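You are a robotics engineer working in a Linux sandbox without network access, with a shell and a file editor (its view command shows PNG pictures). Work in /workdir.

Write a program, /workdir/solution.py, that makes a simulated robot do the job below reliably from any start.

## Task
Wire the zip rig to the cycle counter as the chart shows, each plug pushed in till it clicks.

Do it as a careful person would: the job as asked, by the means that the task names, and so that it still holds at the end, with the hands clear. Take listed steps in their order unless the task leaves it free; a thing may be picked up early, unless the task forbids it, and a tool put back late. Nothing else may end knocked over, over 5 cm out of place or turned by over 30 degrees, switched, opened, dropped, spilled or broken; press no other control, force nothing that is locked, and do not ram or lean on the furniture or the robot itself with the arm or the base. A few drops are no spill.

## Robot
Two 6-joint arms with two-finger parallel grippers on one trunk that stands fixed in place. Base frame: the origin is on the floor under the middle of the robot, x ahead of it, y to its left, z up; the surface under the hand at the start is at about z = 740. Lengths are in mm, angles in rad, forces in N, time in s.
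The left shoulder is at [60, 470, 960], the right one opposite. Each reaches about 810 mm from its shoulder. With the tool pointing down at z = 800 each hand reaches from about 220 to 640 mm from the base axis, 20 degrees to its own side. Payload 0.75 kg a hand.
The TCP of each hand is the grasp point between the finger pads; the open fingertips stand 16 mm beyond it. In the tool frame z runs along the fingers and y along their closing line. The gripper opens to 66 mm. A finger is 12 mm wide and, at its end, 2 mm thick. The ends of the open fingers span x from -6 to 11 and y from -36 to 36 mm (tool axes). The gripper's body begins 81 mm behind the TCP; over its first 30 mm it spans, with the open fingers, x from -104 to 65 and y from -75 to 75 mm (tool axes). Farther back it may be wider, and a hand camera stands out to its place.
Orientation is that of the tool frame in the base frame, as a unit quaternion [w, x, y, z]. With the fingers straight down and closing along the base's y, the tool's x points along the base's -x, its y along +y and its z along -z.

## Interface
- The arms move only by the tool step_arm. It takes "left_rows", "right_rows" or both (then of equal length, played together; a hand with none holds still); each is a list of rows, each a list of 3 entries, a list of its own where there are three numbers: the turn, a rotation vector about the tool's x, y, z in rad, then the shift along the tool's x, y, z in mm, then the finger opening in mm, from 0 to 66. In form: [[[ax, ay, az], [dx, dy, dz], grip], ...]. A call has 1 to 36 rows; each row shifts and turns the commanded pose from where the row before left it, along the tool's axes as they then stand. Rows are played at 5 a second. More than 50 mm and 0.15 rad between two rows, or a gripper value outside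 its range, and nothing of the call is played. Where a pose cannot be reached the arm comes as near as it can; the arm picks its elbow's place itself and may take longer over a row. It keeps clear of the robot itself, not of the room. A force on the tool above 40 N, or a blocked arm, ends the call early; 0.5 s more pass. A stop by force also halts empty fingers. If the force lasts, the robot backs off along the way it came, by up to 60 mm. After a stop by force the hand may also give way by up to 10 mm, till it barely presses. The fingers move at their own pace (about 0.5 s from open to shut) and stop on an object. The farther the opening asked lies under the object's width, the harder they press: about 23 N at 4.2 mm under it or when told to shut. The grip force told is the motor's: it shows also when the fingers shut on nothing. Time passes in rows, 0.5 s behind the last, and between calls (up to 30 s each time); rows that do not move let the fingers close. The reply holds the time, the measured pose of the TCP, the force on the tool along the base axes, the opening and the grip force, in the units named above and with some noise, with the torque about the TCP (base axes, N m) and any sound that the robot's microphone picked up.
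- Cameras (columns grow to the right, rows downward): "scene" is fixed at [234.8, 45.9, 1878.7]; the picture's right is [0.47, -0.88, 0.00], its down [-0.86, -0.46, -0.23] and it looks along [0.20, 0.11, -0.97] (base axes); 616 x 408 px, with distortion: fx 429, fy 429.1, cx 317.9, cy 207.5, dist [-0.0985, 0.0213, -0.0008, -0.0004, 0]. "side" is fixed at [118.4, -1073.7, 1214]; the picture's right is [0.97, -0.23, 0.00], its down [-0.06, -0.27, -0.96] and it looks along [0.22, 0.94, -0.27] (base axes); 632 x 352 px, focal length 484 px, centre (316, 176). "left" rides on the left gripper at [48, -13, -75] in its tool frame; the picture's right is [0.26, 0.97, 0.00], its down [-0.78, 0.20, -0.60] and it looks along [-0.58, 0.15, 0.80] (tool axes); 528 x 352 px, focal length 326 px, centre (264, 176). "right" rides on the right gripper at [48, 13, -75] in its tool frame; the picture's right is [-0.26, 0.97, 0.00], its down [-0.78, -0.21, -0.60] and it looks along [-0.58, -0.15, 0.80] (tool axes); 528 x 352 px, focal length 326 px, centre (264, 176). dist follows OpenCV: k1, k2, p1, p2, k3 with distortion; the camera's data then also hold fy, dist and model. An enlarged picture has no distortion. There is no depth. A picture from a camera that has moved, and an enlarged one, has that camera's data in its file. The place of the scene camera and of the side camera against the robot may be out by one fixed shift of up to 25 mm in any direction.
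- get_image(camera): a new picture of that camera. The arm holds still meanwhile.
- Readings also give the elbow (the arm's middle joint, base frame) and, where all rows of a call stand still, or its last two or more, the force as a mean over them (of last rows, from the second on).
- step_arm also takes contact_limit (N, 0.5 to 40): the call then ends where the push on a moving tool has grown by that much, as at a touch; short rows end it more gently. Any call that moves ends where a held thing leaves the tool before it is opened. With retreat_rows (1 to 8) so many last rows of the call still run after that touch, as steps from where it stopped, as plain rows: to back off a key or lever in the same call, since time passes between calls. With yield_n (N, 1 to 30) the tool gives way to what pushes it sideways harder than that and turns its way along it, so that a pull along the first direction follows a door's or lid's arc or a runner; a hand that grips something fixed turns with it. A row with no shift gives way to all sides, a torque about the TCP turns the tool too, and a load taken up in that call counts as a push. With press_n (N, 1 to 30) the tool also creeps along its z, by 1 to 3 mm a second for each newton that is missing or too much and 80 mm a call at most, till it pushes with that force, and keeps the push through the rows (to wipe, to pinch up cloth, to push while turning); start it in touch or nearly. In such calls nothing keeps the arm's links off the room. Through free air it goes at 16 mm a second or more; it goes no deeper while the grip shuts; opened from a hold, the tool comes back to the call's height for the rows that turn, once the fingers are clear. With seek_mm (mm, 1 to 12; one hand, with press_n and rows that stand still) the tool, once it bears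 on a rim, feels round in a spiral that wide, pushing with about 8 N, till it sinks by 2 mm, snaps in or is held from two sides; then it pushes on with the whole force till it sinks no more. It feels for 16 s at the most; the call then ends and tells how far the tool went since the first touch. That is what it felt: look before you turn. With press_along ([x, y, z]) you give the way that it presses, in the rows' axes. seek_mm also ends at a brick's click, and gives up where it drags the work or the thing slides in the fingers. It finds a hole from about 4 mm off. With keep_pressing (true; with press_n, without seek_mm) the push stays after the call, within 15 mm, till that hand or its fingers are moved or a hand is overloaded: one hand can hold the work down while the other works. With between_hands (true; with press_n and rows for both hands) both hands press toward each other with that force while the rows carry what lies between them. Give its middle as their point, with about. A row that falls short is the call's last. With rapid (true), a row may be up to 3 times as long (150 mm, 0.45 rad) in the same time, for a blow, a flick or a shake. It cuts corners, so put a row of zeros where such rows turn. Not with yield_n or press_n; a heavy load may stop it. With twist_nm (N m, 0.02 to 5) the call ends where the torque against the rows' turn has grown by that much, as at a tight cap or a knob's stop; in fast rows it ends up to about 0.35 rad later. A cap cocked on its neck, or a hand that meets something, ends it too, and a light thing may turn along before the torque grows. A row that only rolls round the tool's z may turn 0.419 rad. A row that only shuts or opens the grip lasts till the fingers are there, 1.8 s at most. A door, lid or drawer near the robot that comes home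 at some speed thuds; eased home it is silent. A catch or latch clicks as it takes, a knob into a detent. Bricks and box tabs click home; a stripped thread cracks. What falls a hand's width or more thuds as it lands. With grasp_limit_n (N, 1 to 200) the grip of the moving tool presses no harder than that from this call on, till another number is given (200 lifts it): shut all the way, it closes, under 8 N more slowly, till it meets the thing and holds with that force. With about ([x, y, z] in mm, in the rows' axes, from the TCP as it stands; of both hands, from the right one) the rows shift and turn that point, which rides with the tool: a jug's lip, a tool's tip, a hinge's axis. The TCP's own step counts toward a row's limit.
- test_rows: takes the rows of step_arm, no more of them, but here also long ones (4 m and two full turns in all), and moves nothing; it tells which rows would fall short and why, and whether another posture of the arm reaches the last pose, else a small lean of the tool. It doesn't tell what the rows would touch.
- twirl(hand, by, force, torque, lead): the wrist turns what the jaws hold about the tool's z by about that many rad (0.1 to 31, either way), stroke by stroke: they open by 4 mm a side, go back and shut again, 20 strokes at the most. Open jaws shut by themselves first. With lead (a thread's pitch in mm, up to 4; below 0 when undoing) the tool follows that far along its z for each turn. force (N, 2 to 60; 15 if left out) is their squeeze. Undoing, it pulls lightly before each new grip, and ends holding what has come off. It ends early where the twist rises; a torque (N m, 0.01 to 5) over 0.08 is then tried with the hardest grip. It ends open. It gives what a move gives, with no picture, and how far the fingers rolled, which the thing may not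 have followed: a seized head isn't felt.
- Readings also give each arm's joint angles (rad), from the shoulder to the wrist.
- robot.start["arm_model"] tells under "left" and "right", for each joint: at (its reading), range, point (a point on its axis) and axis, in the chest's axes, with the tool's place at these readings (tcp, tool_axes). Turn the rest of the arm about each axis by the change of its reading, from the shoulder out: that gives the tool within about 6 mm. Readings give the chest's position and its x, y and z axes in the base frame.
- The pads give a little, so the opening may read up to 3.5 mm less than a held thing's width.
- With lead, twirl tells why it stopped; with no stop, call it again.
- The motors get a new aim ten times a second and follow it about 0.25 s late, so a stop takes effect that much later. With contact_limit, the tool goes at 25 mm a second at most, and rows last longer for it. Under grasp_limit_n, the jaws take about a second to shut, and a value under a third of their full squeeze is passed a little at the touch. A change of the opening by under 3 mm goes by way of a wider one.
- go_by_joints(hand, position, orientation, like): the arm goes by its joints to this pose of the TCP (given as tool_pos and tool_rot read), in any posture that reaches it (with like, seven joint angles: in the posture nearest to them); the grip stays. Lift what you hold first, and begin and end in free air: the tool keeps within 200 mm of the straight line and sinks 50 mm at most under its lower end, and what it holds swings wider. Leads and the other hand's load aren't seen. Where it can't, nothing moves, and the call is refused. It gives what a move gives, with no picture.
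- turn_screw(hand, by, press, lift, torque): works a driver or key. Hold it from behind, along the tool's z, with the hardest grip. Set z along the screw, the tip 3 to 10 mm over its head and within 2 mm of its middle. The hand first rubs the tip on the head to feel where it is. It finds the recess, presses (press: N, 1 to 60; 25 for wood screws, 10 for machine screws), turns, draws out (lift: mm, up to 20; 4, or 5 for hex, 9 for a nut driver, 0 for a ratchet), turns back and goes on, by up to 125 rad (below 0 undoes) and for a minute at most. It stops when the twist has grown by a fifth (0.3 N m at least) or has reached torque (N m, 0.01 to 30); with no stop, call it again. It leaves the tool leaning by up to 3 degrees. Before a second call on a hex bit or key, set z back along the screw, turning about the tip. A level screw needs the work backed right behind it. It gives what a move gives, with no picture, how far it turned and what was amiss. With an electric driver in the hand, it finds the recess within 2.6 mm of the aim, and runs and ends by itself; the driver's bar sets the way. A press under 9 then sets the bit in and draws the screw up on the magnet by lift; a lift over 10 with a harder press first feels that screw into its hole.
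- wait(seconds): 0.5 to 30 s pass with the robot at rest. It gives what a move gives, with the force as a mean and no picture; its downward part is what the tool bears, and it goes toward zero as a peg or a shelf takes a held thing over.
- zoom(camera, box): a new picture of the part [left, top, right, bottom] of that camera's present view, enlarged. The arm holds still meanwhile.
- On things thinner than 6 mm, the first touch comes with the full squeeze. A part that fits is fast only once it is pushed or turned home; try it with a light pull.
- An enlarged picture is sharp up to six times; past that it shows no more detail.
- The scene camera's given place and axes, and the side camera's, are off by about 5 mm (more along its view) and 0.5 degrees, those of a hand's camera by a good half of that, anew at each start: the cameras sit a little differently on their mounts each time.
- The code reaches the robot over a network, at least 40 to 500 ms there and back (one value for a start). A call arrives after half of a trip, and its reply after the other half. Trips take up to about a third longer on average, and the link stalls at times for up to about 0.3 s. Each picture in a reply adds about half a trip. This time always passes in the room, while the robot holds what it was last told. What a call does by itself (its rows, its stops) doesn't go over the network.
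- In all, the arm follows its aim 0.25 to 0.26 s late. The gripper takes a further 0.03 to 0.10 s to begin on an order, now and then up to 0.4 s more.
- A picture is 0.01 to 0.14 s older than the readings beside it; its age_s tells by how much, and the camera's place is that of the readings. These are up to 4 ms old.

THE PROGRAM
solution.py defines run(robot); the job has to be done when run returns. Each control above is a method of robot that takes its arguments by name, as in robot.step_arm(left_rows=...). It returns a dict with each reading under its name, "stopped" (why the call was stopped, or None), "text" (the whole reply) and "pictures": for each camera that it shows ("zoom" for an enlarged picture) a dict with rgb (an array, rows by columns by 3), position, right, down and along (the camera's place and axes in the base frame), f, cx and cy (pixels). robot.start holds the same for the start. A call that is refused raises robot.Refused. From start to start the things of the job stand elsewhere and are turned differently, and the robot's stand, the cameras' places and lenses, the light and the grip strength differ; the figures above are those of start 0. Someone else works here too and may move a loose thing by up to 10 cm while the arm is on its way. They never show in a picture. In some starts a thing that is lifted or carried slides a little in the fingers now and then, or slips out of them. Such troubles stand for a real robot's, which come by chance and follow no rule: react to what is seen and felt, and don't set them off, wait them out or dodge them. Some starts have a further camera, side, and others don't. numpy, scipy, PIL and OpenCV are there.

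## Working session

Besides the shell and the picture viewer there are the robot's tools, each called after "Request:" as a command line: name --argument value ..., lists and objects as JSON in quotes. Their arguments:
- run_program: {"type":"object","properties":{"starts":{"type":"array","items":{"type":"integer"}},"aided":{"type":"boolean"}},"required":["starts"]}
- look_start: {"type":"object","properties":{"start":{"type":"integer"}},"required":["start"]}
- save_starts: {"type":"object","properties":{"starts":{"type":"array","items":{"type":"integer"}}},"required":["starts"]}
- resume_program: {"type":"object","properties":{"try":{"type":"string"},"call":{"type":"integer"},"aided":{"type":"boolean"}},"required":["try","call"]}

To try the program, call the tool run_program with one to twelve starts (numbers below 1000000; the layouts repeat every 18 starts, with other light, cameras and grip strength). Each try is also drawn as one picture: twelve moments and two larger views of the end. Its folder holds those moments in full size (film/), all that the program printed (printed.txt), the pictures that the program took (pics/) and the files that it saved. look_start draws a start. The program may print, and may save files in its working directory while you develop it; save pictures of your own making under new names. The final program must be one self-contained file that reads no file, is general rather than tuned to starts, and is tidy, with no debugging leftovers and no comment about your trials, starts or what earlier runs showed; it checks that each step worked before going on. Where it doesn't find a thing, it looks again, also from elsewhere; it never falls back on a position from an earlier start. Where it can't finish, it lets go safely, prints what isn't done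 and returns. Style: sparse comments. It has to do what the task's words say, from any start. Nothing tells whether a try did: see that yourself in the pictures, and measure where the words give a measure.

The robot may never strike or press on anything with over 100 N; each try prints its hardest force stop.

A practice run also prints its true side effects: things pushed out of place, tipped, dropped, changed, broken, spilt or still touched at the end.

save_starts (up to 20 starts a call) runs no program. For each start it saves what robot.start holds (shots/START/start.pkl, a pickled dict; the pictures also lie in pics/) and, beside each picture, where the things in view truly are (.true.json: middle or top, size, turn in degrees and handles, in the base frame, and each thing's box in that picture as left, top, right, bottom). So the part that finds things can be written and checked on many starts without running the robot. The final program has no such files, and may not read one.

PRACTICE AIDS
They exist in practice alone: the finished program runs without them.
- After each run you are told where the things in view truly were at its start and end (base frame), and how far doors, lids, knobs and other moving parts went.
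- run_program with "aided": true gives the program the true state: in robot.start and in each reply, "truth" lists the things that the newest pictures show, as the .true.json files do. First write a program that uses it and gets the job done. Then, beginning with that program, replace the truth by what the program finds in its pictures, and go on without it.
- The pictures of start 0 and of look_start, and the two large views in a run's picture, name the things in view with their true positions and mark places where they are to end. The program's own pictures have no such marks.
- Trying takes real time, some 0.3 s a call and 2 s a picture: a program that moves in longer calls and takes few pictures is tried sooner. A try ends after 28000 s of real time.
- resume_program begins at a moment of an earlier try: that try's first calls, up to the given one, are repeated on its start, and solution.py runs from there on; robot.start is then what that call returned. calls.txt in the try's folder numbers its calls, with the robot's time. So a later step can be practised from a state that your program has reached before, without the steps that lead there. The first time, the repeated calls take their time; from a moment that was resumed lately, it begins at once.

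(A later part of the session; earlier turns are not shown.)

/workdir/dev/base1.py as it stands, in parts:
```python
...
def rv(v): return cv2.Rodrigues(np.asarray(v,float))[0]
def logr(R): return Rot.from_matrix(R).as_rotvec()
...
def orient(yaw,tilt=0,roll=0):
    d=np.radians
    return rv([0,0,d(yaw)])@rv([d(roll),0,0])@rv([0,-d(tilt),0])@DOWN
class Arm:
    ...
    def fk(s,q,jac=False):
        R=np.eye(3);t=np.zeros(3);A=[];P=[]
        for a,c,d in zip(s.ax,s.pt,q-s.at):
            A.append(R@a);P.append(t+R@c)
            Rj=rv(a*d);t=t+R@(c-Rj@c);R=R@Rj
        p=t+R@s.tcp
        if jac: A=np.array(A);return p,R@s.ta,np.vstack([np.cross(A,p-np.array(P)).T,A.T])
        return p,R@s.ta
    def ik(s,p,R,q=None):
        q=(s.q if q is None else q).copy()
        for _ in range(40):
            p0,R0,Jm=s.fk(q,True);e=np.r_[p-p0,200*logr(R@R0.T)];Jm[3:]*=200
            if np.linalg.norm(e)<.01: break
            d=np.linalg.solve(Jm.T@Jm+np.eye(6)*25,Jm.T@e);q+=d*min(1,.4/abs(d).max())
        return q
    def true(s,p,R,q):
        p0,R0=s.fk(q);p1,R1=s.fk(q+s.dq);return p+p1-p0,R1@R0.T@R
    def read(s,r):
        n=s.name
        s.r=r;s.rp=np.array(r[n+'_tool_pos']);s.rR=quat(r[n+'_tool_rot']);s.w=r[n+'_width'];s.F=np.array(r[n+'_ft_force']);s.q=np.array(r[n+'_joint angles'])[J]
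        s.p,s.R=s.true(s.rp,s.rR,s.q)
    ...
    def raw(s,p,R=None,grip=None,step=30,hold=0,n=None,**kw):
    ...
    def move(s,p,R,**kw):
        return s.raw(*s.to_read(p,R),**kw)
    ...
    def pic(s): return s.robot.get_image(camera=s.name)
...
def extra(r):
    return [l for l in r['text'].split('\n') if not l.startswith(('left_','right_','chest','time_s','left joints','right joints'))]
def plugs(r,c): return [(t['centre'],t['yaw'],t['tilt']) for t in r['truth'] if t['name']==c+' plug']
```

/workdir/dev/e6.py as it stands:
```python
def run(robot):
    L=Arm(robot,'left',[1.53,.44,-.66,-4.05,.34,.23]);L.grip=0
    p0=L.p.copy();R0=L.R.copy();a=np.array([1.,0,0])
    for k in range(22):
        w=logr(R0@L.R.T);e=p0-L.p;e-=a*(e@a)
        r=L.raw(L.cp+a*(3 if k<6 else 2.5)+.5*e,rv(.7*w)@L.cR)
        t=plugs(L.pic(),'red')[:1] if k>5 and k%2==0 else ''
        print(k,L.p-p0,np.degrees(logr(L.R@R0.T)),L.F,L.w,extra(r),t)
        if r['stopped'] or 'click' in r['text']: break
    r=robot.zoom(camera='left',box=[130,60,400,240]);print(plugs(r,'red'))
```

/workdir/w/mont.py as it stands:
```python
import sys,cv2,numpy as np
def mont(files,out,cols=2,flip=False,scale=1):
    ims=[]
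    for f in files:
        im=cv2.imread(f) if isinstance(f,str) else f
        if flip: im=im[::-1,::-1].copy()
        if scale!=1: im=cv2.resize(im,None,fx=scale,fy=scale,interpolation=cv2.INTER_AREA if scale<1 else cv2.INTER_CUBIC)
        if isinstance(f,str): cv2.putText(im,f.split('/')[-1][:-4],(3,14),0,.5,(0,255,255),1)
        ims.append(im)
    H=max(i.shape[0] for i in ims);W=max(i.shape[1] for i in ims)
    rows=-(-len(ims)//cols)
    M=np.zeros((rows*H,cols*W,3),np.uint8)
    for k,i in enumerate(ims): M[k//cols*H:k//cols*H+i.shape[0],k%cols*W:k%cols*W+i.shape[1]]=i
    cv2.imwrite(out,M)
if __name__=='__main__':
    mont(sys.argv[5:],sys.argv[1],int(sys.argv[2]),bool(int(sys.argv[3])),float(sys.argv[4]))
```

Request:
resume_program --try "005_start0" --call 77 --aided true

```text
start 0: the program ran to its end; ended at 79 s after 30 calls; force stops 1, the hardest at 40 N; side effects: zr red lead a is still touched; picture: runs/008_start0/film.png
truly, at the start (base frame, mm): red lead middle [449.0, 62.0, 744.0]; red plug middle [402.0, 390.0, 747.0], turned 9.0 degrees; red plug middle [505.0, -265.0, 747.0], turned -171.0 degrees; yellow lead middle [342.0, 285.0, 743.0]; yellow plug middle [388.0, 615.0, 747.0], turned -8.0 degrees; yellow plug middle [298.0, -45.0, 747.0], turned 173.0 degrees; green lead middle [455.0, 216.0, 743.0]; green plug middle [451.0, 545.0, 747.0], turned 3.0 degrees; green plug middle [432.0, -114.0, 747.0], turned -174.0 degrees; white lead middle [303.0, 101.0, 743.0]; white plug middle [258.0, 430.0, 747.0], turned 8.0 degrees; white plug middle [349.0, -229.0, 747.0], turned -172.0 degrees; orange lead middle [508.0, 246.0, 743.0]; orange plug middle [529.0, 578.0, 747.0], turned -4.0 degrees; orange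 plug middle [522.0, -85.0, 747.0], turned -171.0 degrees
truly, at the end (base frame, mm): red lead middle [451.0, 166.0, 748.0]; red plug middle [555.0, 425.0, 778.0], turned -90.0 degrees; red plug middle [486.0, -161.0, 747.0], turned -168.0 degrees; yellow lead middle [342.0, 285.0, 743.0]; yellow plug middle [298.0, -45.0, 747.0], turned 173.0 degrees; green lead middle [455.0, 216.0, 743.0]; green plug middle [432.0, -114.0, 747.0], turned -175.0 degrees; white lead middle [303.0, 101.0, 743.0]; white plug middle [258.0, 430.0, 747.0], turned 8.0 degrees; white plug middle [349.0, -229.0, 747.0], turned -172.0 degrees; orange lead middle [508.0, 246.0, 743.0]; orange plug middle [529.0, 578.0, 747.0], turned -4.0 degrees; orange plug middle [522.0, -85.0, 747.0], turned -171.0 degrees
0 [-0.9  0.3 -0.6] [0.  0.3 0. ] [-5.8  1.   1.1] 12.9 [] 
1 [2.4 0.2 0.9] [0.1 0.2 0.1] [-8.1  0.9  2.9] 12.9 [] 
2 [ 4.6 -1.1 -0.2] [-0.1  0.  -0.3] [-8.   0.9  3.5] 12.9 [] 
3 [ 7.7 -1.3  1.3] [ 0.2 -0.1 -0.5] [-7.3  2.1  4.3] 12.9 [] 
4 [10.6 -1.5  0.1] [-0.   0.  -0.1] [-10.7   0.8   3.4] 12.9 [] 
5 [11.  -0.9 -0.9] [0.2 0.4 0.1] [-13.2   1.9   7.6] 12.9 [] 
6 [11.2 -0.9 -1.7] [0.2 0.6 0.2] [-17.9   0.9   7.4] 12.9 [] [([538.0, 424.0, 777.0], -89.0, 92)]
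7 [11.5 -0.6 -3.2] [ 0.1  0.9 -0.2] [-18.8   1.1   7.4] 12.9 [] 
8 [16.3 -0.5 -1.7] [-0.1 -0.1  0.1] [-9.4  1.9  2.7] 12.9 [] [([544.0, 425.0, 777.0], -89.0, 96)]
9 [18.7 -0.3 -1.9] [-0.1 -0.2  0.3] [-13.    1.3   2.5] 12.9 [] 
10 [18.9 -0.1 -1.6] [-0.   0.2 -0.3] [-15.4   0.8   3.7] 12.9 [] [([546.0, 425.0, 777.0], -89.0, 95)]
11 [19.9  0.1 -1.5] [ 0.1  0.5 -0.2] [-19.2   2.1   4.9] 12.9 [] 
12 [21.  -0.3 -1.6] [0.3 0.6 0. ] [-16.5   1.    5.8] 12.9 [] [([548.0, 425.0, 777.0], -89.0, 95)]
13 [21.4 -0.4 -1.8] [0.3 0.5 0. ] [-22.9   0.3   9.5] 12.9 [] 
14 [23.5 -0.5 -1.5] [0.2 0.5 0.3] [-21.4   1.4   8.7] 12.9 [] [([551.0, 425.0, 778.0], -89.0, 95)]
15 [24.5 -0.2 -1.6] [-0.4  0.5 -0.3] [-24.1   1.    9.3] 12.9 [] 
16 [25.6 -0.1 -1.9] [-0.   0.  -0.3] [-25.5   1.1  11.1] 12.9 [] [([553.0, 425.0, 777.0], -90.0, 95)]
17 [26.7 -0.  -2.1] [0.3 0.2 0.1] [-33.2   1.2  10. ] 12.9 [] 
18 [27.3 -0.5 -1.9] [0.1 0.5 0.2] [-32.2   2.2  12.9] 12.9 [] [([554.0, 425.0, 778.0], -89.0, 95)]
19 [28.2 -0.5 -1.9] [-0.2  0.5  0. ] [-35.3   2.7  14.9] 13.0 [] 
STOP stopped in row 1 (left hand): the force on the tool passed its limit at 40 N (the readings are from after the stop); the commanded pose is now the measured one
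20 [29.3  0.3 -1.5] [-0.3  0.5  0. ] [ 0.2 -0.8  2.7] 12.9 ['stops so far: 1, the hardest at 40 N', 'stopped in row 1 (left hand): the force on the tool passed its limit at 40 N (the readings are from after the stop); the commanded pose is now the measured one'] [([555.0, 425.0, 778.0], -90.0, 94)]
[([555.0, 425.0, 778.0], -90.0, 94), ([486.0, -161.0, 747.0], -168.0, 90)]
```

```bash
cd /workdir; sed -i 's/p0=L.p.copy();/p0=L.p+[0,0,2.3];L.raw(L.cp+[0,0,5]);/; s/(3 if k<6 else 2.5)/(2 if k<3 else 3)/; s/+.5\*e/+.7*e/' dev/e6.py; cat dev/base1.py dev/e6.py > solution.py
```

```text
(no output)
```

Request:
resume_program --try "005_start0" --call 77 --aided true

```text
start 0: the program ran to its end; ended at 79 s after 31 calls; force stops 1, the hardest at 40 N; side effects: zr red lead a is still touched; picture: runs/009_start0/film.png
truly, at the start (base frame, mm): red lead middle [449.0, 62.0, 744.0]; red plug middle [402.0, 390.0, 747.0], turned 9.0 degrees; red plug middle [505.0, -265.0, 747.0], turned -171.0 degrees; yellow lead middle [342.0, 285.0, 743.0]; yellow plug middle [388.0, 615.0, 747.0], turned -8.0 degrees; yellow plug middle [298.0, -45.0, 747.0], turned 173.0 degrees; green lead middle [455.0, 216.0, 743.0]; green plug middle [451.0, 545.0, 747.0], turned 3.0 degrees; green plug middle [432.0, -114.0, 747.0], turned -174.0 degrees; white lead middle [303.0, 101.0, 743.0]; white plug middle [258.0, 430.0, 747.0], turned 8.0 degrees; white plug middle [349.0, -229.0, 747.0], turned -172.0 degrees; orange lead middle [508.0, 246.0, 743.0]; orange plug middle [529.0, 578.0, 747.0], turned -4.0 degrees; orange plug middle [522.0, -85.0, 747.0], turned -171.0 degrees
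truly, at the end (base frame, mm): red lead middle [452.0, 167.0, 749.0]; red plug middle [558.0, 425.0, 779.0], turned -90.0 degrees; red plug middle [485.0, -160.0, 747.0], turned -168.0 degrees; yellow lead middle [342.0, 285.0, 743.0]; yellow plug middle [298.0, -45.0, 747.0], turned 173.0 degrees; green lead middle [455.0, 216.0, 743.0]; green plug middle [432.0, -114.0, 747.0], turned -175.0 degrees; white lead middle [303.0, 101.0, 743.0]; white plug middle [258.0, 430.0, 747.0], turned 8.0 degrees; white plug middle [349.0, -229.0, 747.0], turned -172.0 degrees; orange lead middle [508.0, 246.0, 743.0]; orange plug middle [529.0, 578.0, 747.0], turned -4.0 degrees; orange plug middle [522.0, -85.0, 747.0], turned -171.0 degrees
0 [-3.3  0.6 -2.9] [ 0.3  0.6 -0. ] [ 1.   0.4 -6. ] 12.9 [] 
1 [-2.9  1.5 -1.6] [0.3 0.7 0.5] [ 1.5  1.1 -5.1] 12.9 [] 
2 [-0.5 -0.8 -0.3] [-0.2  0.  -0.2] [ 1.8 -0.4 -5.3] 12.9 [] 
3 [ 3.  -1.7  2.2] [-0.2 -0.3 -0.4] [-3.3  0.7 -4.5] 12.9 [] 
4 [ 7.6 -1.   5.7] [ 0.2 -0.5 -0.3] [-6.9  1.1  0.5] 12.9 [] 
5 [ 9.7 -1.5  2.8] [-0.1 -0.1  0. ] [-9.8  0.9  2.9] 12.9 [] 
6 [12.1 -0.4  0.4] [ 0.3 -0.1 -0.2] [-9.7  2.5  3. ] 12.9 [] [([540.0, 424.0, 780.0], -89.0, 90)]
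7 [16.7 -0.8  0.1] [ 0.1 -0.1  0.1] [-8.2  0.4  2.2] 12.9 [] 
8 [18.8 -0.7 -0.1] [0.  0.  0.1] [-9.6 -0.6  2.2] 12.9 [] [([547.0, 424.0, 780.0], -88.0, 90)]
9 [20.8 -0.8  0. ] [0.  0.1 0.1] [-13.   -0.1   5. ] 12.9 [] 
10 [22.8 -0.4 -0. ] [ 0.1  0.1 -0.1] [-11.6   0.3   4.7] 12.9 [] [([551.0, 424.0, 780.0], -89.0, 90)]
11 [26.1 -0.3 -0.1] [-0.1  0.  -0.3] [-12.1  -0.4   3.2] 12.9 [] 
12 [27.8 -0.3 -0.1] [-0.   0.3 -0.4] [-16.6  -1.1   6.4] 12.9 [] [([555.0, 424.0, 780.0], -89.0, 90)]
13 [28.9 -0.1 -1. ] [0.3 0.2 0.1] [-20.2   1.    8.4] 12.9 [] 
14 [29.2 -0.2 -1.5] [-0.   0.6  0.2] [-23.4   0.5  11.1] 12.9 [] [([556.0, 425.0, 779.0], -89.0, 92)]
15 [29.8 -0.6 -2.5] [0.  1.  0.1] [-25.9   1.   14.1] 12.9 [] 
16 [30.  -0.5 -2.8] [ 0.3  0.9 -0. ] [-30.6   2.6  12.8] 12.9 [] [([557.0, 425.0, 779.0], -90.0, 93)]
17 [30.5 -0.7 -3. ] [-0.   0.9  0.1] [-28.6  -0.9  15.1] 12.9 [] 
18 [31.1 -0.4 -3.4] [0.1 0.6 0. ] [-30.1   0.7  15.3] 13.0 [] [([557.0, 425.0, 778.0], -90.0, 93)]
19 [31.5 -0.3 -3.5] [0.1 0.6 0. ] [-38.1   0.8  13.2] 12.9 [] 
STOP stopped in row 1 (left hand): the force on the tool passed its limit at 40 N (the readings are from after the stop); the commanded pose is now the measured one
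20 [33.2  0.4 -2.9] [0.  0.6 0. ] [-0.5  1.2  1.6] 12.9 ['stops so far: 1, the hardest at 40 N', 'stopped in row 1 (left hand): the force on the tool passed its limit at 40 N (the readings are from after the stop); the commanded pose is now the measured one'] [([558.0, 425.0, 779.0], -90.0, 92)]
[([558.0, 425.0, 779.0], -90.0, 92), ([485.0, -160.0, 747.0], -168.0, 90)]
```

```bash
cd /workdir; tail -32 runs/009_start0/calls.txt | tr '\n' ';'
cat > dev/e7.py <<'EOF'
def run(robot):
    L=Arm(robot,'left',[1.53,.44,-.66,-4.05,.34,.23]);L.grip=0
    p0=L.p.copy();R0=L.R.copy()
    ax=[-np.cos(np.radians(30)),0,np.sin(np.radians(30))]
    Z=[[0,0,0],[0,0,0],0]
    for n in (10,15,20,25):
        r=robot.step_arm(left_rows=[Z]*10,press_n=n,press_along=ax,yield_n=1);L.read(r)
        print(n,L.p-p0,np.degrees(logr(L.R@R0.T)),L.F,L.w,extra(r),plugs(L.pic(),'red')[:1])
        if 'click' in r['text']: break
    r=robot.zoom(camera='left',box=[130,60,400,240]);print(plugs(r,'red'))
EOF
cat dev/base1.py dev/e7.py > solution.py
```

```text
77 52.8 s step_arm;78 53.8 s step_arm;79 54.7 s step_arm;80 55.7 s step_arm;81 56.7 s step_arm;82 57.7 s step_arm;83 58.6 s step_arm;84 59.6 s step_arm;85 60.6 s step_arm;86 60.9 s get_image;87 62.0 s step_arm;88 63.0 s step_arm;89 63.3 s get_image;90 64.4 s step_arm;91 65.3 s step_arm;92 65.6 s get_image;93 66.7 s step_arm;94 67.7 s step_arm;95 68.0 s get_image;96 69.1 s step_arm;97 70.1 s step_arm;98 70.4 s get_image;99 71.7 s step_arm;100 72.7 s step_arm;101 73.0 s get_image;102 74.1 s step_arm;103 75.1 s step_arm;104 75.4 s get_image;105 76.6 s step_arm;106 77.7 s step_arm;107 78.0 s get_image;108 78.4 s zoom;
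```

Request:
resume_program --try "009_start0" --call 93 --aided true

```text
start 0: the program ran to its end; ended at 79 s after 9 calls; force stops 2, the hardest at 40 N; side effects: zr red lead a is still touched; picture: runs/010_start0/film.png
truly, at the start (base frame, mm): red lead middle [449.0, 62.0, 744.0]; red plug middle [402.0, 390.0, 747.0], turned 9.0 degrees; red plug middle [505.0, -265.0, 747.0], turned -171.0 degrees; yellow lead middle [342.0, 285.0, 743.0]; yellow plug middle [388.0, 615.0, 747.0], turned -8.0 degrees; yellow plug middle [298.0, -45.0, 747.0], turned 173.0 degrees; green lead middle [455.0, 216.0, 743.0]; green plug middle [451.0, 545.0, 747.0], turned 3.0 degrees; green plug middle [432.0, -114.0, 747.0], turned -174.0 degrees; white lead middle [303.0, 101.0, 743.0]; white plug middle [258.0, 430.0, 747.0], turned 8.0 degrees; white plug middle [349.0, -229.0, 747.0], turned -172.0 degrees; orange lead middle [508.0, 246.0, 743.0]; orange plug middle [529.0, 578.0, 747.0], turned -4.0 degrees; orange plug middle [522.0, -85.0, 747.0], turned -171.0 degrees
truly, at the end (base frame, mm): red lead middle [456.0, 168.0, 750.0]; red plug middle [567.0, 425.0, 780.0], turned -90.0 degrees; red plug middle [485.0, -158.0, 747.0], turned -167.0 degrees; yellow lead middle [342.0, 285.0, 743.0]; yellow plug middle [298.0, -45.0, 747.0], turned 173.0 degrees; green lead middle [455.0, 216.0, 743.0]; green plug middle [432.0, -114.0, 747.0], turned -175.0 degrees; white lead middle [303.0, 101.0, 743.0]; white plug middle [258.0, 430.0, 747.0], turned 8.0 degrees; white plug middle [349.0, -229.0, 747.0], turned -172.0 degrees; orange lead middle [508.0, 246.0, 743.0]; orange plug middle [529.0, 578.0, 747.0], turned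 -4.0 degrees; orange plug middle [522.0, -85.0, 747.0], turned -171.0 degrees
10 [ 3.3  0.2 -0.8] [ 0.1  1.3 -0.2] [-20.8  -0.4   5.9] 12.9 [] [([557.0, 425.0, 780.0], -90.0, 91)]
15 [14.2  0.3 -0.8] [ 0.3  2.1 -0.2] [-25.1  -1.6   4.1] 12.9 ['heard: snap'] [([567.0, 425.0, 780.0], -90.0, 91)]
20 [14.7  0.5 -0.9] [ 0.3  3.3 -0.1] [-1.4 -0.5  3.9] 12.9 ['stops so far: 1, the hardest at 40 N', 'stopped in row 5 (left hand): the force on the tool passed its limit at 40 N (the readings are from after the stop); the commanded pose is now the measured one'] [([567.0, 425.0, 780.0], -90.0, 91)]
25 [18.   0.3 -2.8] [ 0.9  7.4 -0. ] [ 1.9 -0.3  2.1] 12.9 ['stops so far: 2, the hardest at 40 N', 'stopped in row 10 (left hand): the force on the tool passed its limit at 40 N (the readings are from after the stop); the commanded pose is now the measured one'] [([567.0, 425.0, 780.0], -90.0, 91)]
[([567.0, 425.0, 780.0], -90.0, 91), ([485.0, -158.0, 747.0], -167.0, 90)]
```

```bash
cd /workdir; sed -i "s/'click' in/'snap' in/; s/(10,15,20,25)/(6,10,13,15,15,17)/" dev/e7.py; cat dev/base1.py dev/e7.py > solution.py; tail -31 runs/008_start0/calls.txt | tr '\n' ';'
```

```text
77 52.8 s step_arm;78 53.9 s step_arm;79 54.8 s step_arm;80 55.9 s step_arm;81 56.9 s step_arm;82 57.8 s step_arm;83 58.9 s step_arm;84 59.9 s step_arm;85 60.2 s get_image;86 61.3 s step_arm;87 62.3 s step_arm;88 62.5 s get_image;89 63.7 s step_arm;90 64.9 s step_arm;91 65.2 s get_image;92 66.3 s step_arm;93 67.5 s step_arm;94 67.8 s get_image;95 68.9 s step_arm;96 70.0 s step_arm;97 70.3 s get_image;98 71.5 s step_arm;99 72.5 s step_arm;100 72.8 s get_image;101 74.0 s step_arm;102 75.0 s step_arm;103 75.3 s get_image;104 76.6 s step_arm;105 77.8 s step_arm;106 78.1 s get_image;107 78.5 s zoom;
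```

Request:
resume_program --try "008_start0" --call 90 --aided true

```text
start 0: the program ran to its end; ended at 85 s after 13 calls; force stops 0; side effects: zr red lead a is still touched; picture: runs/011_start0/film.png
truly, at the start (base frame, mm): red lead middle [449.0, 62.0, 744.0]; red plug middle [402.0, 390.0, 747.0], turned 9.0 degrees; red plug middle [505.0, -265.0, 747.0], turned -171.0 degrees; yellow lead middle [342.0, 285.0, 743.0]; yellow plug middle [388.0, 615.0, 747.0], turned -8.0 degrees; yellow plug middle [298.0, -45.0, 747.0], turned 173.0 degrees; green lead middle [455.0, 216.0, 743.0]; green plug middle [451.0, 545.0, 747.0], turned 3.0 degrees; green plug middle [432.0, -114.0, 747.0], turned -174.0 degrees; white lead middle [303.0, 101.0, 743.0]; white plug middle [258.0, 430.0, 747.0], turned 8.0 degrees; white plug middle [349.0, -229.0, 747.0], turned -172.0 degrees; orange lead middle [508.0, 246.0, 743.0]; orange plug middle [529.0, 578.0, 747.0], turned -4.0 degrees; orange plug middle [522.0, -85.0, 747.0], turned -171.0 degrees
truly, at the end (base frame, mm): red lead middle [452.0, 167.0, 749.0]; red plug middle [556.0, 425.0, 779.0], turned -90.0 degrees; red plug middle [486.0, -159.0, 747.0], turned -168.0 degrees; yellow lead middle [342.0, 285.0, 743.0]; yellow plug middle [298.0, -45.0, 747.0], turned 173.0 degrees; green lead middle [455.0, 216.0, 743.0]; green plug middle [432.0, -114.0, 747.0], turned -175.0 degrees; white lead middle [303.0, 101.0, 743.0]; white plug middle [258.0, 430.0, 747.0], turned 8.0 degrees; white plug middle [349.0, -229.0, 747.0], turned -172.0 degrees; orange lead middle [508.0, 246.0, 743.0]; orange plug middle [529.0, 578.0, 747.0], turned -4.0 degrees; orange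 plug middle [522.0, -85.0, 747.0], turned -171.0 degrees
6 [1.1 0.1 0.1] [0.  0.3 0. ] [-17.7   2.2   6.2] 12.9 [] [([547.0, 425.0, 777.0], -90.0, 95)]
10 [ 2.4 -0.1  0.3] [0.1 0.7 0. ] [-23.    0.1   3.8] 12.9 [] [([548.0, 425.0, 778.0], -90.0, 94)]
13 [6.3 0.1 1. ] [ 0.1  1.1 -0.2] [-24.    0.2   5.2] 12.9 [] [([552.0, 425.0, 778.0], -90.0, 94)]
15 [8.5 0.1 1.2] [ 0.2  1.8 -0.3] [-27.8  -0.5   7.1] 12.9 [] [([554.0, 425.0, 778.0], -90.0, 93)]
15 [8.8 0.1 1.4] [ 0.2  2.2 -0.4] [-25.9  -3.5   5. ] 12.9 [] [([555.0, 425.0, 778.0], -90.0, 93)]
17 [10.9  0.1  1.7] [ 0.3  2.8 -0.6] [-33.6  -2.2   6.3] 12.9 [] [([556.0, 425.0, 779.0], -90.0, 92)]
[([556.0, 425.0, 779.0], -90.0, 92), ([486.0, -159.0, 747.0], -168.0, 90)]
```

```bash
cd /workdir; cat > dev/e8.py <<'EOF'
def run(robot):
    L=Arm(robot,'left',[1.53,.44,-.66,-4.05,.34,.23]);R=Arm(robot,'right',[-.46,.04,-.1,1.13,.31,.8])
    out=[]
    R.move([330,-300,1000],orient(0))
    for a,y,t,ro in ((L,100,30,-10),(L,270,20,0),(R,-40,30,10)):
        I=orient(0,t,ro);a.move((480,y,860),I,grip=0);a.move((545,y,785),I)
        p0=a.p.copy();c0=a.cp.copy()
        for k in range(40):
            r=a.raw(a.cp+[3,0,0]+.8*(p0-a.p)*[0,1,1],rv(.7*logr(I@a.R.T))@a.cR,hold=2)
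            qc=a.ik(a.cp,a.cR);W=np.r_[np.array(r[a.name+'_mean force'])/1000,r[a.name+'_torque']]
            tau=-a.fk(a.q,True)[2].T@W
            out.append((a.name,y,qc-a.q,tau,W))
            print(k,a.p-p0,a.cp-c0,a.F,(qc-a.q)*1000,tau*10)
            if np.linalg.norm(a.F)>30 or r['stopped']: break
        a.move((480,y,860),I);a.move((330,300 if a is L else -300,1000),orient(0))
    pickle.dump(out,open('e8.pkl','wb'))
EOF
cat dev/base1.py dev/e8.py > solution.py
```

```text
(no output)
```

Request:
run_program --starts '[0]'

```text
start 0: the program ran to its end; ended at 71 s after 43 calls; force stops 0; side effects: none; picture: runs/012_start0/film.png
truly, at the start (base frame, mm): red lead middle [449.0, 62.0, 744.0]; red plug middle [402.0, 390.0, 747.0], turned 9.0 degrees; red plug middle [505.0, -265.0, 747.0], turned -171.0 degrees; yellow lead middle [342.0, 285.0, 743.0]; yellow plug middle [388.0, 615.0, 747.0], turned -8.0 degrees; yellow plug middle [298.0, -45.0, 747.0], turned 173.0 degrees; green lead middle [455.0, 216.0, 743.0]; green plug middle [451.0, 545.0, 747.0], turned 3.0 degrees; green plug middle [432.0, -114.0, 747.0], turned -174.0 degrees; white lead middle [303.0, 101.0, 743.0]; white plug middle [258.0, 430.0, 747.0], turned 8.0 degrees; white plug middle [349.0, -229.0, 747.0], turned -172.0 degrees; orange lead middle [508.0, 246.0, 743.0]; orange plug middle [529.0, 578.0, 747.0], turned -4.0 degrees; orange plug middle [522.0, -85.0, 747.0], turned -171.0 degrees
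truly, at the end (base frame, mm): red lead middle [449.0, 62.0, 744.0]; red plug middle [402.0, 390.0, 747.0], turned 9.0 degrees; red plug middle [505.0, -265.0, 747.0], turned -171.0 degrees; yellow lead middle [342.0, 285.0, 743.0]; yellow plug middle [388.0, 615.0, 747.0], turned -8.0 degrees; yellow plug middle [298.0, -45.0, 747.0], turned 173.0 degrees; green lead middle [455.0, 216.0, 743.0]; green plug middle [451.0, 545.0, 747.0], turned 3.0 degrees; green plug middle [432.0, -114.0, 747.0], turned -174.0 degrees; white lead middle [303.0, 101.0, 743.0]; white plug middle [258.0, 430.0, 747.0], turned 8.0 degrees; white plug middle [349.0, -229.0, 747.0], turned -172.0 degrees; orange lead middle [508.0, 246.0, 743.0]; orange plug middle [529.0, 578.0, 747.0], turned -4.0 degrees; orange plug middle [522.0, -85.0, 747.0], turned -171.0 degrees
5.2 -1.8] [ -0.8   1.2 -21.4  -0.8 -13.9   0.4]
1 [ 6.4 -0.2 -0.7] [ 6.   1.4 -0.8] [-11.1   3.9   1.7] [-7.1  7.3 -9.3  4.7 -2.2 -3.5] [ -2.2  -5.1 -33.5  -2.4 -18.2  -0.7]
2 [ 9.8 -0.2 -0.5] [ 9.   1.6 -0.2] [-9.1  3.1  1.9] [-6.1  6.1 -8.3  2.6 -1.5 -1.4] [ -3.4  -4.7 -31.   -2.7 -16.9  -0.7]
3 [12.9 -0.1 -0.4] [12.   1.8  0.1] [-10.7   3.1   2.6] [-6.   5.4 -6.3  3.5 -3.3 -2.1] [ -1.7  -4.  -32.1  -2.4 -17.8  -0.7]
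4 [15.9 -0.1  0.7] [15.   1.8  0.4] [-10.    3.5   3.2] [-6.7  6.4 -5.2  3.7 -7.4 -1.6] [ -0.5  -4.1 -31.5  -1.7 -17.7  -0.5]
5 [18.9  0.1 -0.1] [18.   1.9 -0.1] [-9.5  3.6  2.9] [-7.7  5.2 -3.9  3.1 -9.5 -5.4] [ -3.3  -4.1 -31.9  -2.6 -18.1  -0.5]
6 [20.6  0.6 -1.4] [21.   1.9 -0.1] [-10.4   3.2   2.8] [ -5.3   4.9 -10.2   0.1  -3.1   0.2] [ -3.3  -4.3 -31.7  -1.9 -19.1  -0.2]
7 [23.9 -0.5  0.1] [24.   1.4  1. ] [-11.2   4.3   2. ] [-6.2  5.4 -9.3 -3.5 -1.4  2.7] [ -2.7  -6.3 -36.   -2.8 -20.1  -1. ]
8 [24.1 -0.6  0. ] [27.   1.9  0.9] [-16.1   5.3   6.3] [ -9.    9.  -13.9  -7.9  -8.3  -0.6] [ -4.   -2.2 -47.   -2.9 -28.2  -0.3]
9 [24.4 -0.8 -0.1] [30.   2.4  0.9] [-23.7   8.1   9.6] [-11.3  11.4 -14.1  -7.2 -23.3  -0.4] [ -4.3  12.6 -57.   -4.7 -36.3  -0.8]
10 [24.7 -1.  -0. ] [33.  3.  1.] [-28.2   8.9  13.6] [-15.2  12.  -13.8  -8.2 -37.5   1.8] [ -8.2  25.8 -62.3  -3.3 -42.    0.5]
0 [ 2.8  2.6 -0.7] [3. 0. 0.] [-8.8 -8.6  3.4] [ -7.4  10.  -10.2  -6.7  -1.9  -1.5] [  4.8  -1.9 -28.7  -3.2 -22.5  -1.2]
1 [6.6 0.9 0.3] [ 6.  -2.1  0.6] [-12.7 -12.3   2.9] [ -5.9   7.3  -1.6 -12.3  -7.7   0.9] [  5.4  -8.6 -37.   -2.8 -25.8  -0.8]
2 [ 9.5 -0.  -0.3] [ 9.  -2.8  0.3] [-10.  -11.5   3.2] [ -5.6   7.4  -4.2 -11.3  -5.4  -4.8] [  4.2  -9.5 -36.2  -3.4 -25.4  -1.1]
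3 [11.9  0.6  0.8] [12.  -2.8  0.6] [-11.9 -12.1   2.8] [ -6.8   9.4  -4.1 -12.6  -6.8  -4.7] [  6.   -6.8 -36.6  -4.1 -26.7  -1.8]
4 [14.9 -0.7  0.1] [15.  -3.2 -0. ] [-13.1 -12.3   2.9] [ -6.4   8.6  -6.4 -10.3  -7.8  -6.8] [  5.  -10.1 -38.7  -3.3 -27.5  -0.8]
5 [17.8 -0.5 -0.7] [18.  -2.7 -0.1] [-11.8 -12.9   3. ] [ -3.9  13.8 -17.6  -7.4   5.4  -4.4] [  6.1  -9.2 -37.4  -2.9 -28.4  -1.1]
6 [21.1 -0.4  0.2] [21.  -2.3  0.5] [-14.4 -13.4   2.7] [ -3.1  14.3 -17.  -12.1   2.5  -4.5] [  6.1 -11.7 -39.9  -3.6 -28.9  -1.1]
7 [21.4 -0.2  0.1] [24.  -2.   0.3] [-21.  -18.9   8. ] [ -8.3  16.  -19.4 -13.1  -9.3  -5.7] [  1.1   3.6 -47.   -4.4 -40.7  -0.9]
8 [21.6  0.3  0.1] [27.  -1.8  0.2] [-25.8 -22.2  10.5] [-11.4  17.4 -15.4 -19.3 -27.8   0.2] [ -0.3  10.6 -53.   -4.6 -49.2  -0.8]
```

```bash
cd /workdir; awk 'NR%2==0' runs/012_start0/printed.txt | cut -c1-190
```

```text
1 [7.1 0.9 0.6] [ 6.   2.4 -1. ] [-8.3  5.8  3.6] [ -0.3   1.6   3.6  -2.3 -14.9   6.1] [ -0.6   1.2 -23.7  -2.1 -15.8  -0.6]
3 [12.   0.4 -0.7] [12.   2.1 -0.7] [-10.3   8.5   2.7] [-1.2  0.6  0.1 -8.  -8.6  9.8] [  1.7  -4.  -33.8  -2.5 -19.9  -0.6]
5 [17.5  0.  -0.2] [18.   1.8  0.3] [-10.    8.7   3.4] [-2.  -0.  -1.5 -0.2 -6.3  4.3] [  2.3  -3.4 -33.8  -1.8 -20.5   0.3]
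7 [19.2 -0.6 -0.2] [24.   2.2  0.6] [-16.5  10.2   4.6] [-11.4   5.6 -13.1  12.8 -11.8 -16.4] [ -3.3  -1.9 -44.9  -3.8 -27.6  -0.5]
9 [19.6 -1.2 -0.5] [30.   3.2  1. ] [-23.7  15.2  12.6] [-18.3   9.8 -15.    2.1 -33.3  -5. ] [ -7.5  29.6 -47.1  -5.  -36.3  -0.7]
1 [ 6.4 -0.2 -0.7] [ 6.   1.4 -0.8] [-11.1   3.9   1.7] [-7.1  7.3 -9.3  4.7 -2.2 -3.5] [ -2.2  -5.1 -33.5  -2.4 -18.2  -0.7]
3 [12.9 -0.1 -0.4] [12.   1.8  0.1] [-10.7   3.1   2.6] [-6.   5.4 -6.3  3.5 -3.3 -2.1] [ -1.7  -4.  -32.1  -2.4 -17.8  -0.7]
5 [18.9  0.1 -0.1] [18.   1.9 -0.1] [-9.5  3.6  2.9] [-7.7  5.2 -3.9  3.1 -9.5 -5.4] [ -3.3  -4.1 -31.9  -2.6 -18.1  -0.5]
7 [23.9 -0.5  0.1] [24.   1.4  1. ] [-11.2   4.3   2. ] [-6.2  5.4 -9.3 -3.5 -1.4  2.7] [ -2.7  -6.3 -36.   -2.8 -20.1  -1. ]
9 [24.4 -0.8 -0.1] [30.   2.4  0.9] [-23.7   8.1   9.6] [-11.3  11.4 -14.1  -7.2 -23.3  -0.4] [ -4.3  12.6 -57.   -4.7 -36.3  -0.8]
0 [ 2.8  2.6 -0.7] [3. 0. 0.] [-8.8 -8.6  3.4] [ -7.4  10.  -10.2  -6.7  -1.9  -1.5] [  4.8  -1.9 -28.7  -3.2 -22.5  -1.2]
2 [ 9.5 -0.  -0.3] [ 9.  -2.8  0.3] [-10.  -11.5   3.2] [ -5.6   7.4  -4.2 -11.3  -5.4  -4.8] [  4.2  -9.5 -36.2  -3.4 -25.4  -1.1]
4 [14.9 -0.7  0.1] [15.  -3.2 -0. ] [-13.1 -12.3   2.9] [ -6.4   8.6  -6.4 -10.3  -7.8  -6.8] [  5.  -10.1 -38.7  -3.3 -27.5  -0.8]
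6 [21.1 -0.4  0.2] [21.  -2.3  0.5] [-14.4 -13.4   2.7] [ -3.1  14.3 -17.  -12.1   2.5  -4.5] [  6.1 -11.7 -39.9  -3.6 -28.9  -1.1]
8 [21.6  0.3  0.1] [27.  -1.8  0.2] [-25.8 -22.2  10.5] [-11.4  17.4 -15.4 -19.3 -27.8   0.2] [ -0.3  10.6 -53.   -4.6 -49.2  -0.8]
```

```bash
cd /workdir; cat > w/col.py <<'EOF'
import pickle,json,numpy as np,cv2,sys
sys.path.insert(0,'w')
from mont import mont
np.set_printoptions(precision=2,suppress=True,linewidth=170)
cr={c:[] for c in ('red','orange','yellow','green','white')};st={c:[] for c in cr};tb=[]
for s in range(18):
    d=pickle.load(open(f'shots/{s}/start.pkl','rb'))
    for cam in ('left','right'):
        im=d['pictures'][cam]['rgb']
        for t in json.load(open(f'shots/{s}/pics/000_{cam}.true.json'))['things']:
            if 'plug' in t['name'] and 'box' in t:
                l,u,r,b=t['box'];c=t['name'].split()[0]
                if r-l<40 or l<2 or r>526 or u<2: continue
                cx,cy=(l+r)//2,(u+b)//2
                P=cv2.getRectSubPix(im,(80,40),(cx,cy))
                cr[c].append(P[...,::-1])
                sg=1 if (t['centre'][1]<100) else -1
                px=np.median(cv2.getRectSubPix(im,(7,5),(cx+sg*(r-l)*.14,cy)).reshape(-1,3),0);bg=np.median(P.reshape(-1,3),0)
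                st[c].append(np.r_[px,bg,cv2.cvtColor(np.float32([[px,bg]])/255,cv2.COLOR_RGB2HSV)[0,:,:2].ravel()])
for c in st:
    a=np.array(st[c]);a[a[:,6]>300,6]-=360;print(c,len(a));print(np.percentile(a,[0,10,50,90,100],axis=0))
ims=[]
for c in cr: ims+=(cr[c]*3)[:18]
mont(ims,'w/m.png',9,scale=2)
EOF
python3 w/col.py
```

```text
red 21
[[109.    39.    35.    35.    93.   113.    -0.86   0.5  197.27   0.61]
 [117.    41.    38.    41.    94.   132.     1.1    0.64 202.41   0.62]
 [144.    48.    44.    49.   102.   145.     2.4    0.68 205.29   0.67]
 [163.    57.    52.    59.   122.5  171.     4.14   0.72 207.64   0.7 ]
 [168.    74.    58.    62.   139.   186.    16.27   0.75 208.42   0.76]]
orange 23
[[ 22.    31.    27.    39.    86.   114.    21.76   0.37 199.82   0.58]
 [136.6   72.    30.    40.2   89.4  126.    22.84   0.75 201.93   0.63]
 [163.    86.    36.    51.   106.   147.    24.18   0.78 204.     0.67]
 [214.2  114.8   49.4   66.6  144.8  195.2   25.63   0.81 205.94   0.7 ]
 [253.   129.    52.    79.   150.   200.   198.46   0.82 208.54   0.73]]
yellow 6
[[160.   139.    41.    49.   111.   138.    49.41   0.7  199.06   0.62]
 [162.   142.    41.    50.5  114.5  148.    49.67   0.7  200.21   0.62]
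 [175.   157.5   41.5   55.5  129.5  169.5   50.93   0.75 201.69   0.67]
 [196.   173.5   57.5   69.   147.5  194.    51.94   0.77 202.02   0.69]
 [201.   180.    59.    70.   155.   202.    52.26   0.78 202.02   0.69]]
green 25
[[ 28.    86.    50.    32.    84.   120.   135.     0.56 197.68   0.61]
 [ 31.    87.    52.    35.4   91.4  131.4  137.29   0.58 200.4    0.65]
 [ 45.   119.    74.    46.   118.   155.   141.6    0.63 202.62   0.7 ]
 [ 55.4  145.    83.4   60.6  138.2  184.2  144.18   0.66 204.62   0.73]
 [ 70.   166.    94.    79.   169.   224.   147.86   0.68 207.27   0.75]]
white 19
[[131.   139.   133.    37.    94.   132.    45.71   0.04 201.08   0.59]
 [149.2  160.8  156.6   37.8   96.4  137.6   84.1    0.04 201.92   0.64]
 [181.   192.   182.    54.   126.   173.   154.29   0.06 203.75   0.69]
 [202.2  221.2  221.6   62.4  140.2  195.6  178.33   0.1  206.46   0.72]
 [237.   241.   232.    74.   160.   210.   191.11   0.12 206.82   0.74]]
```

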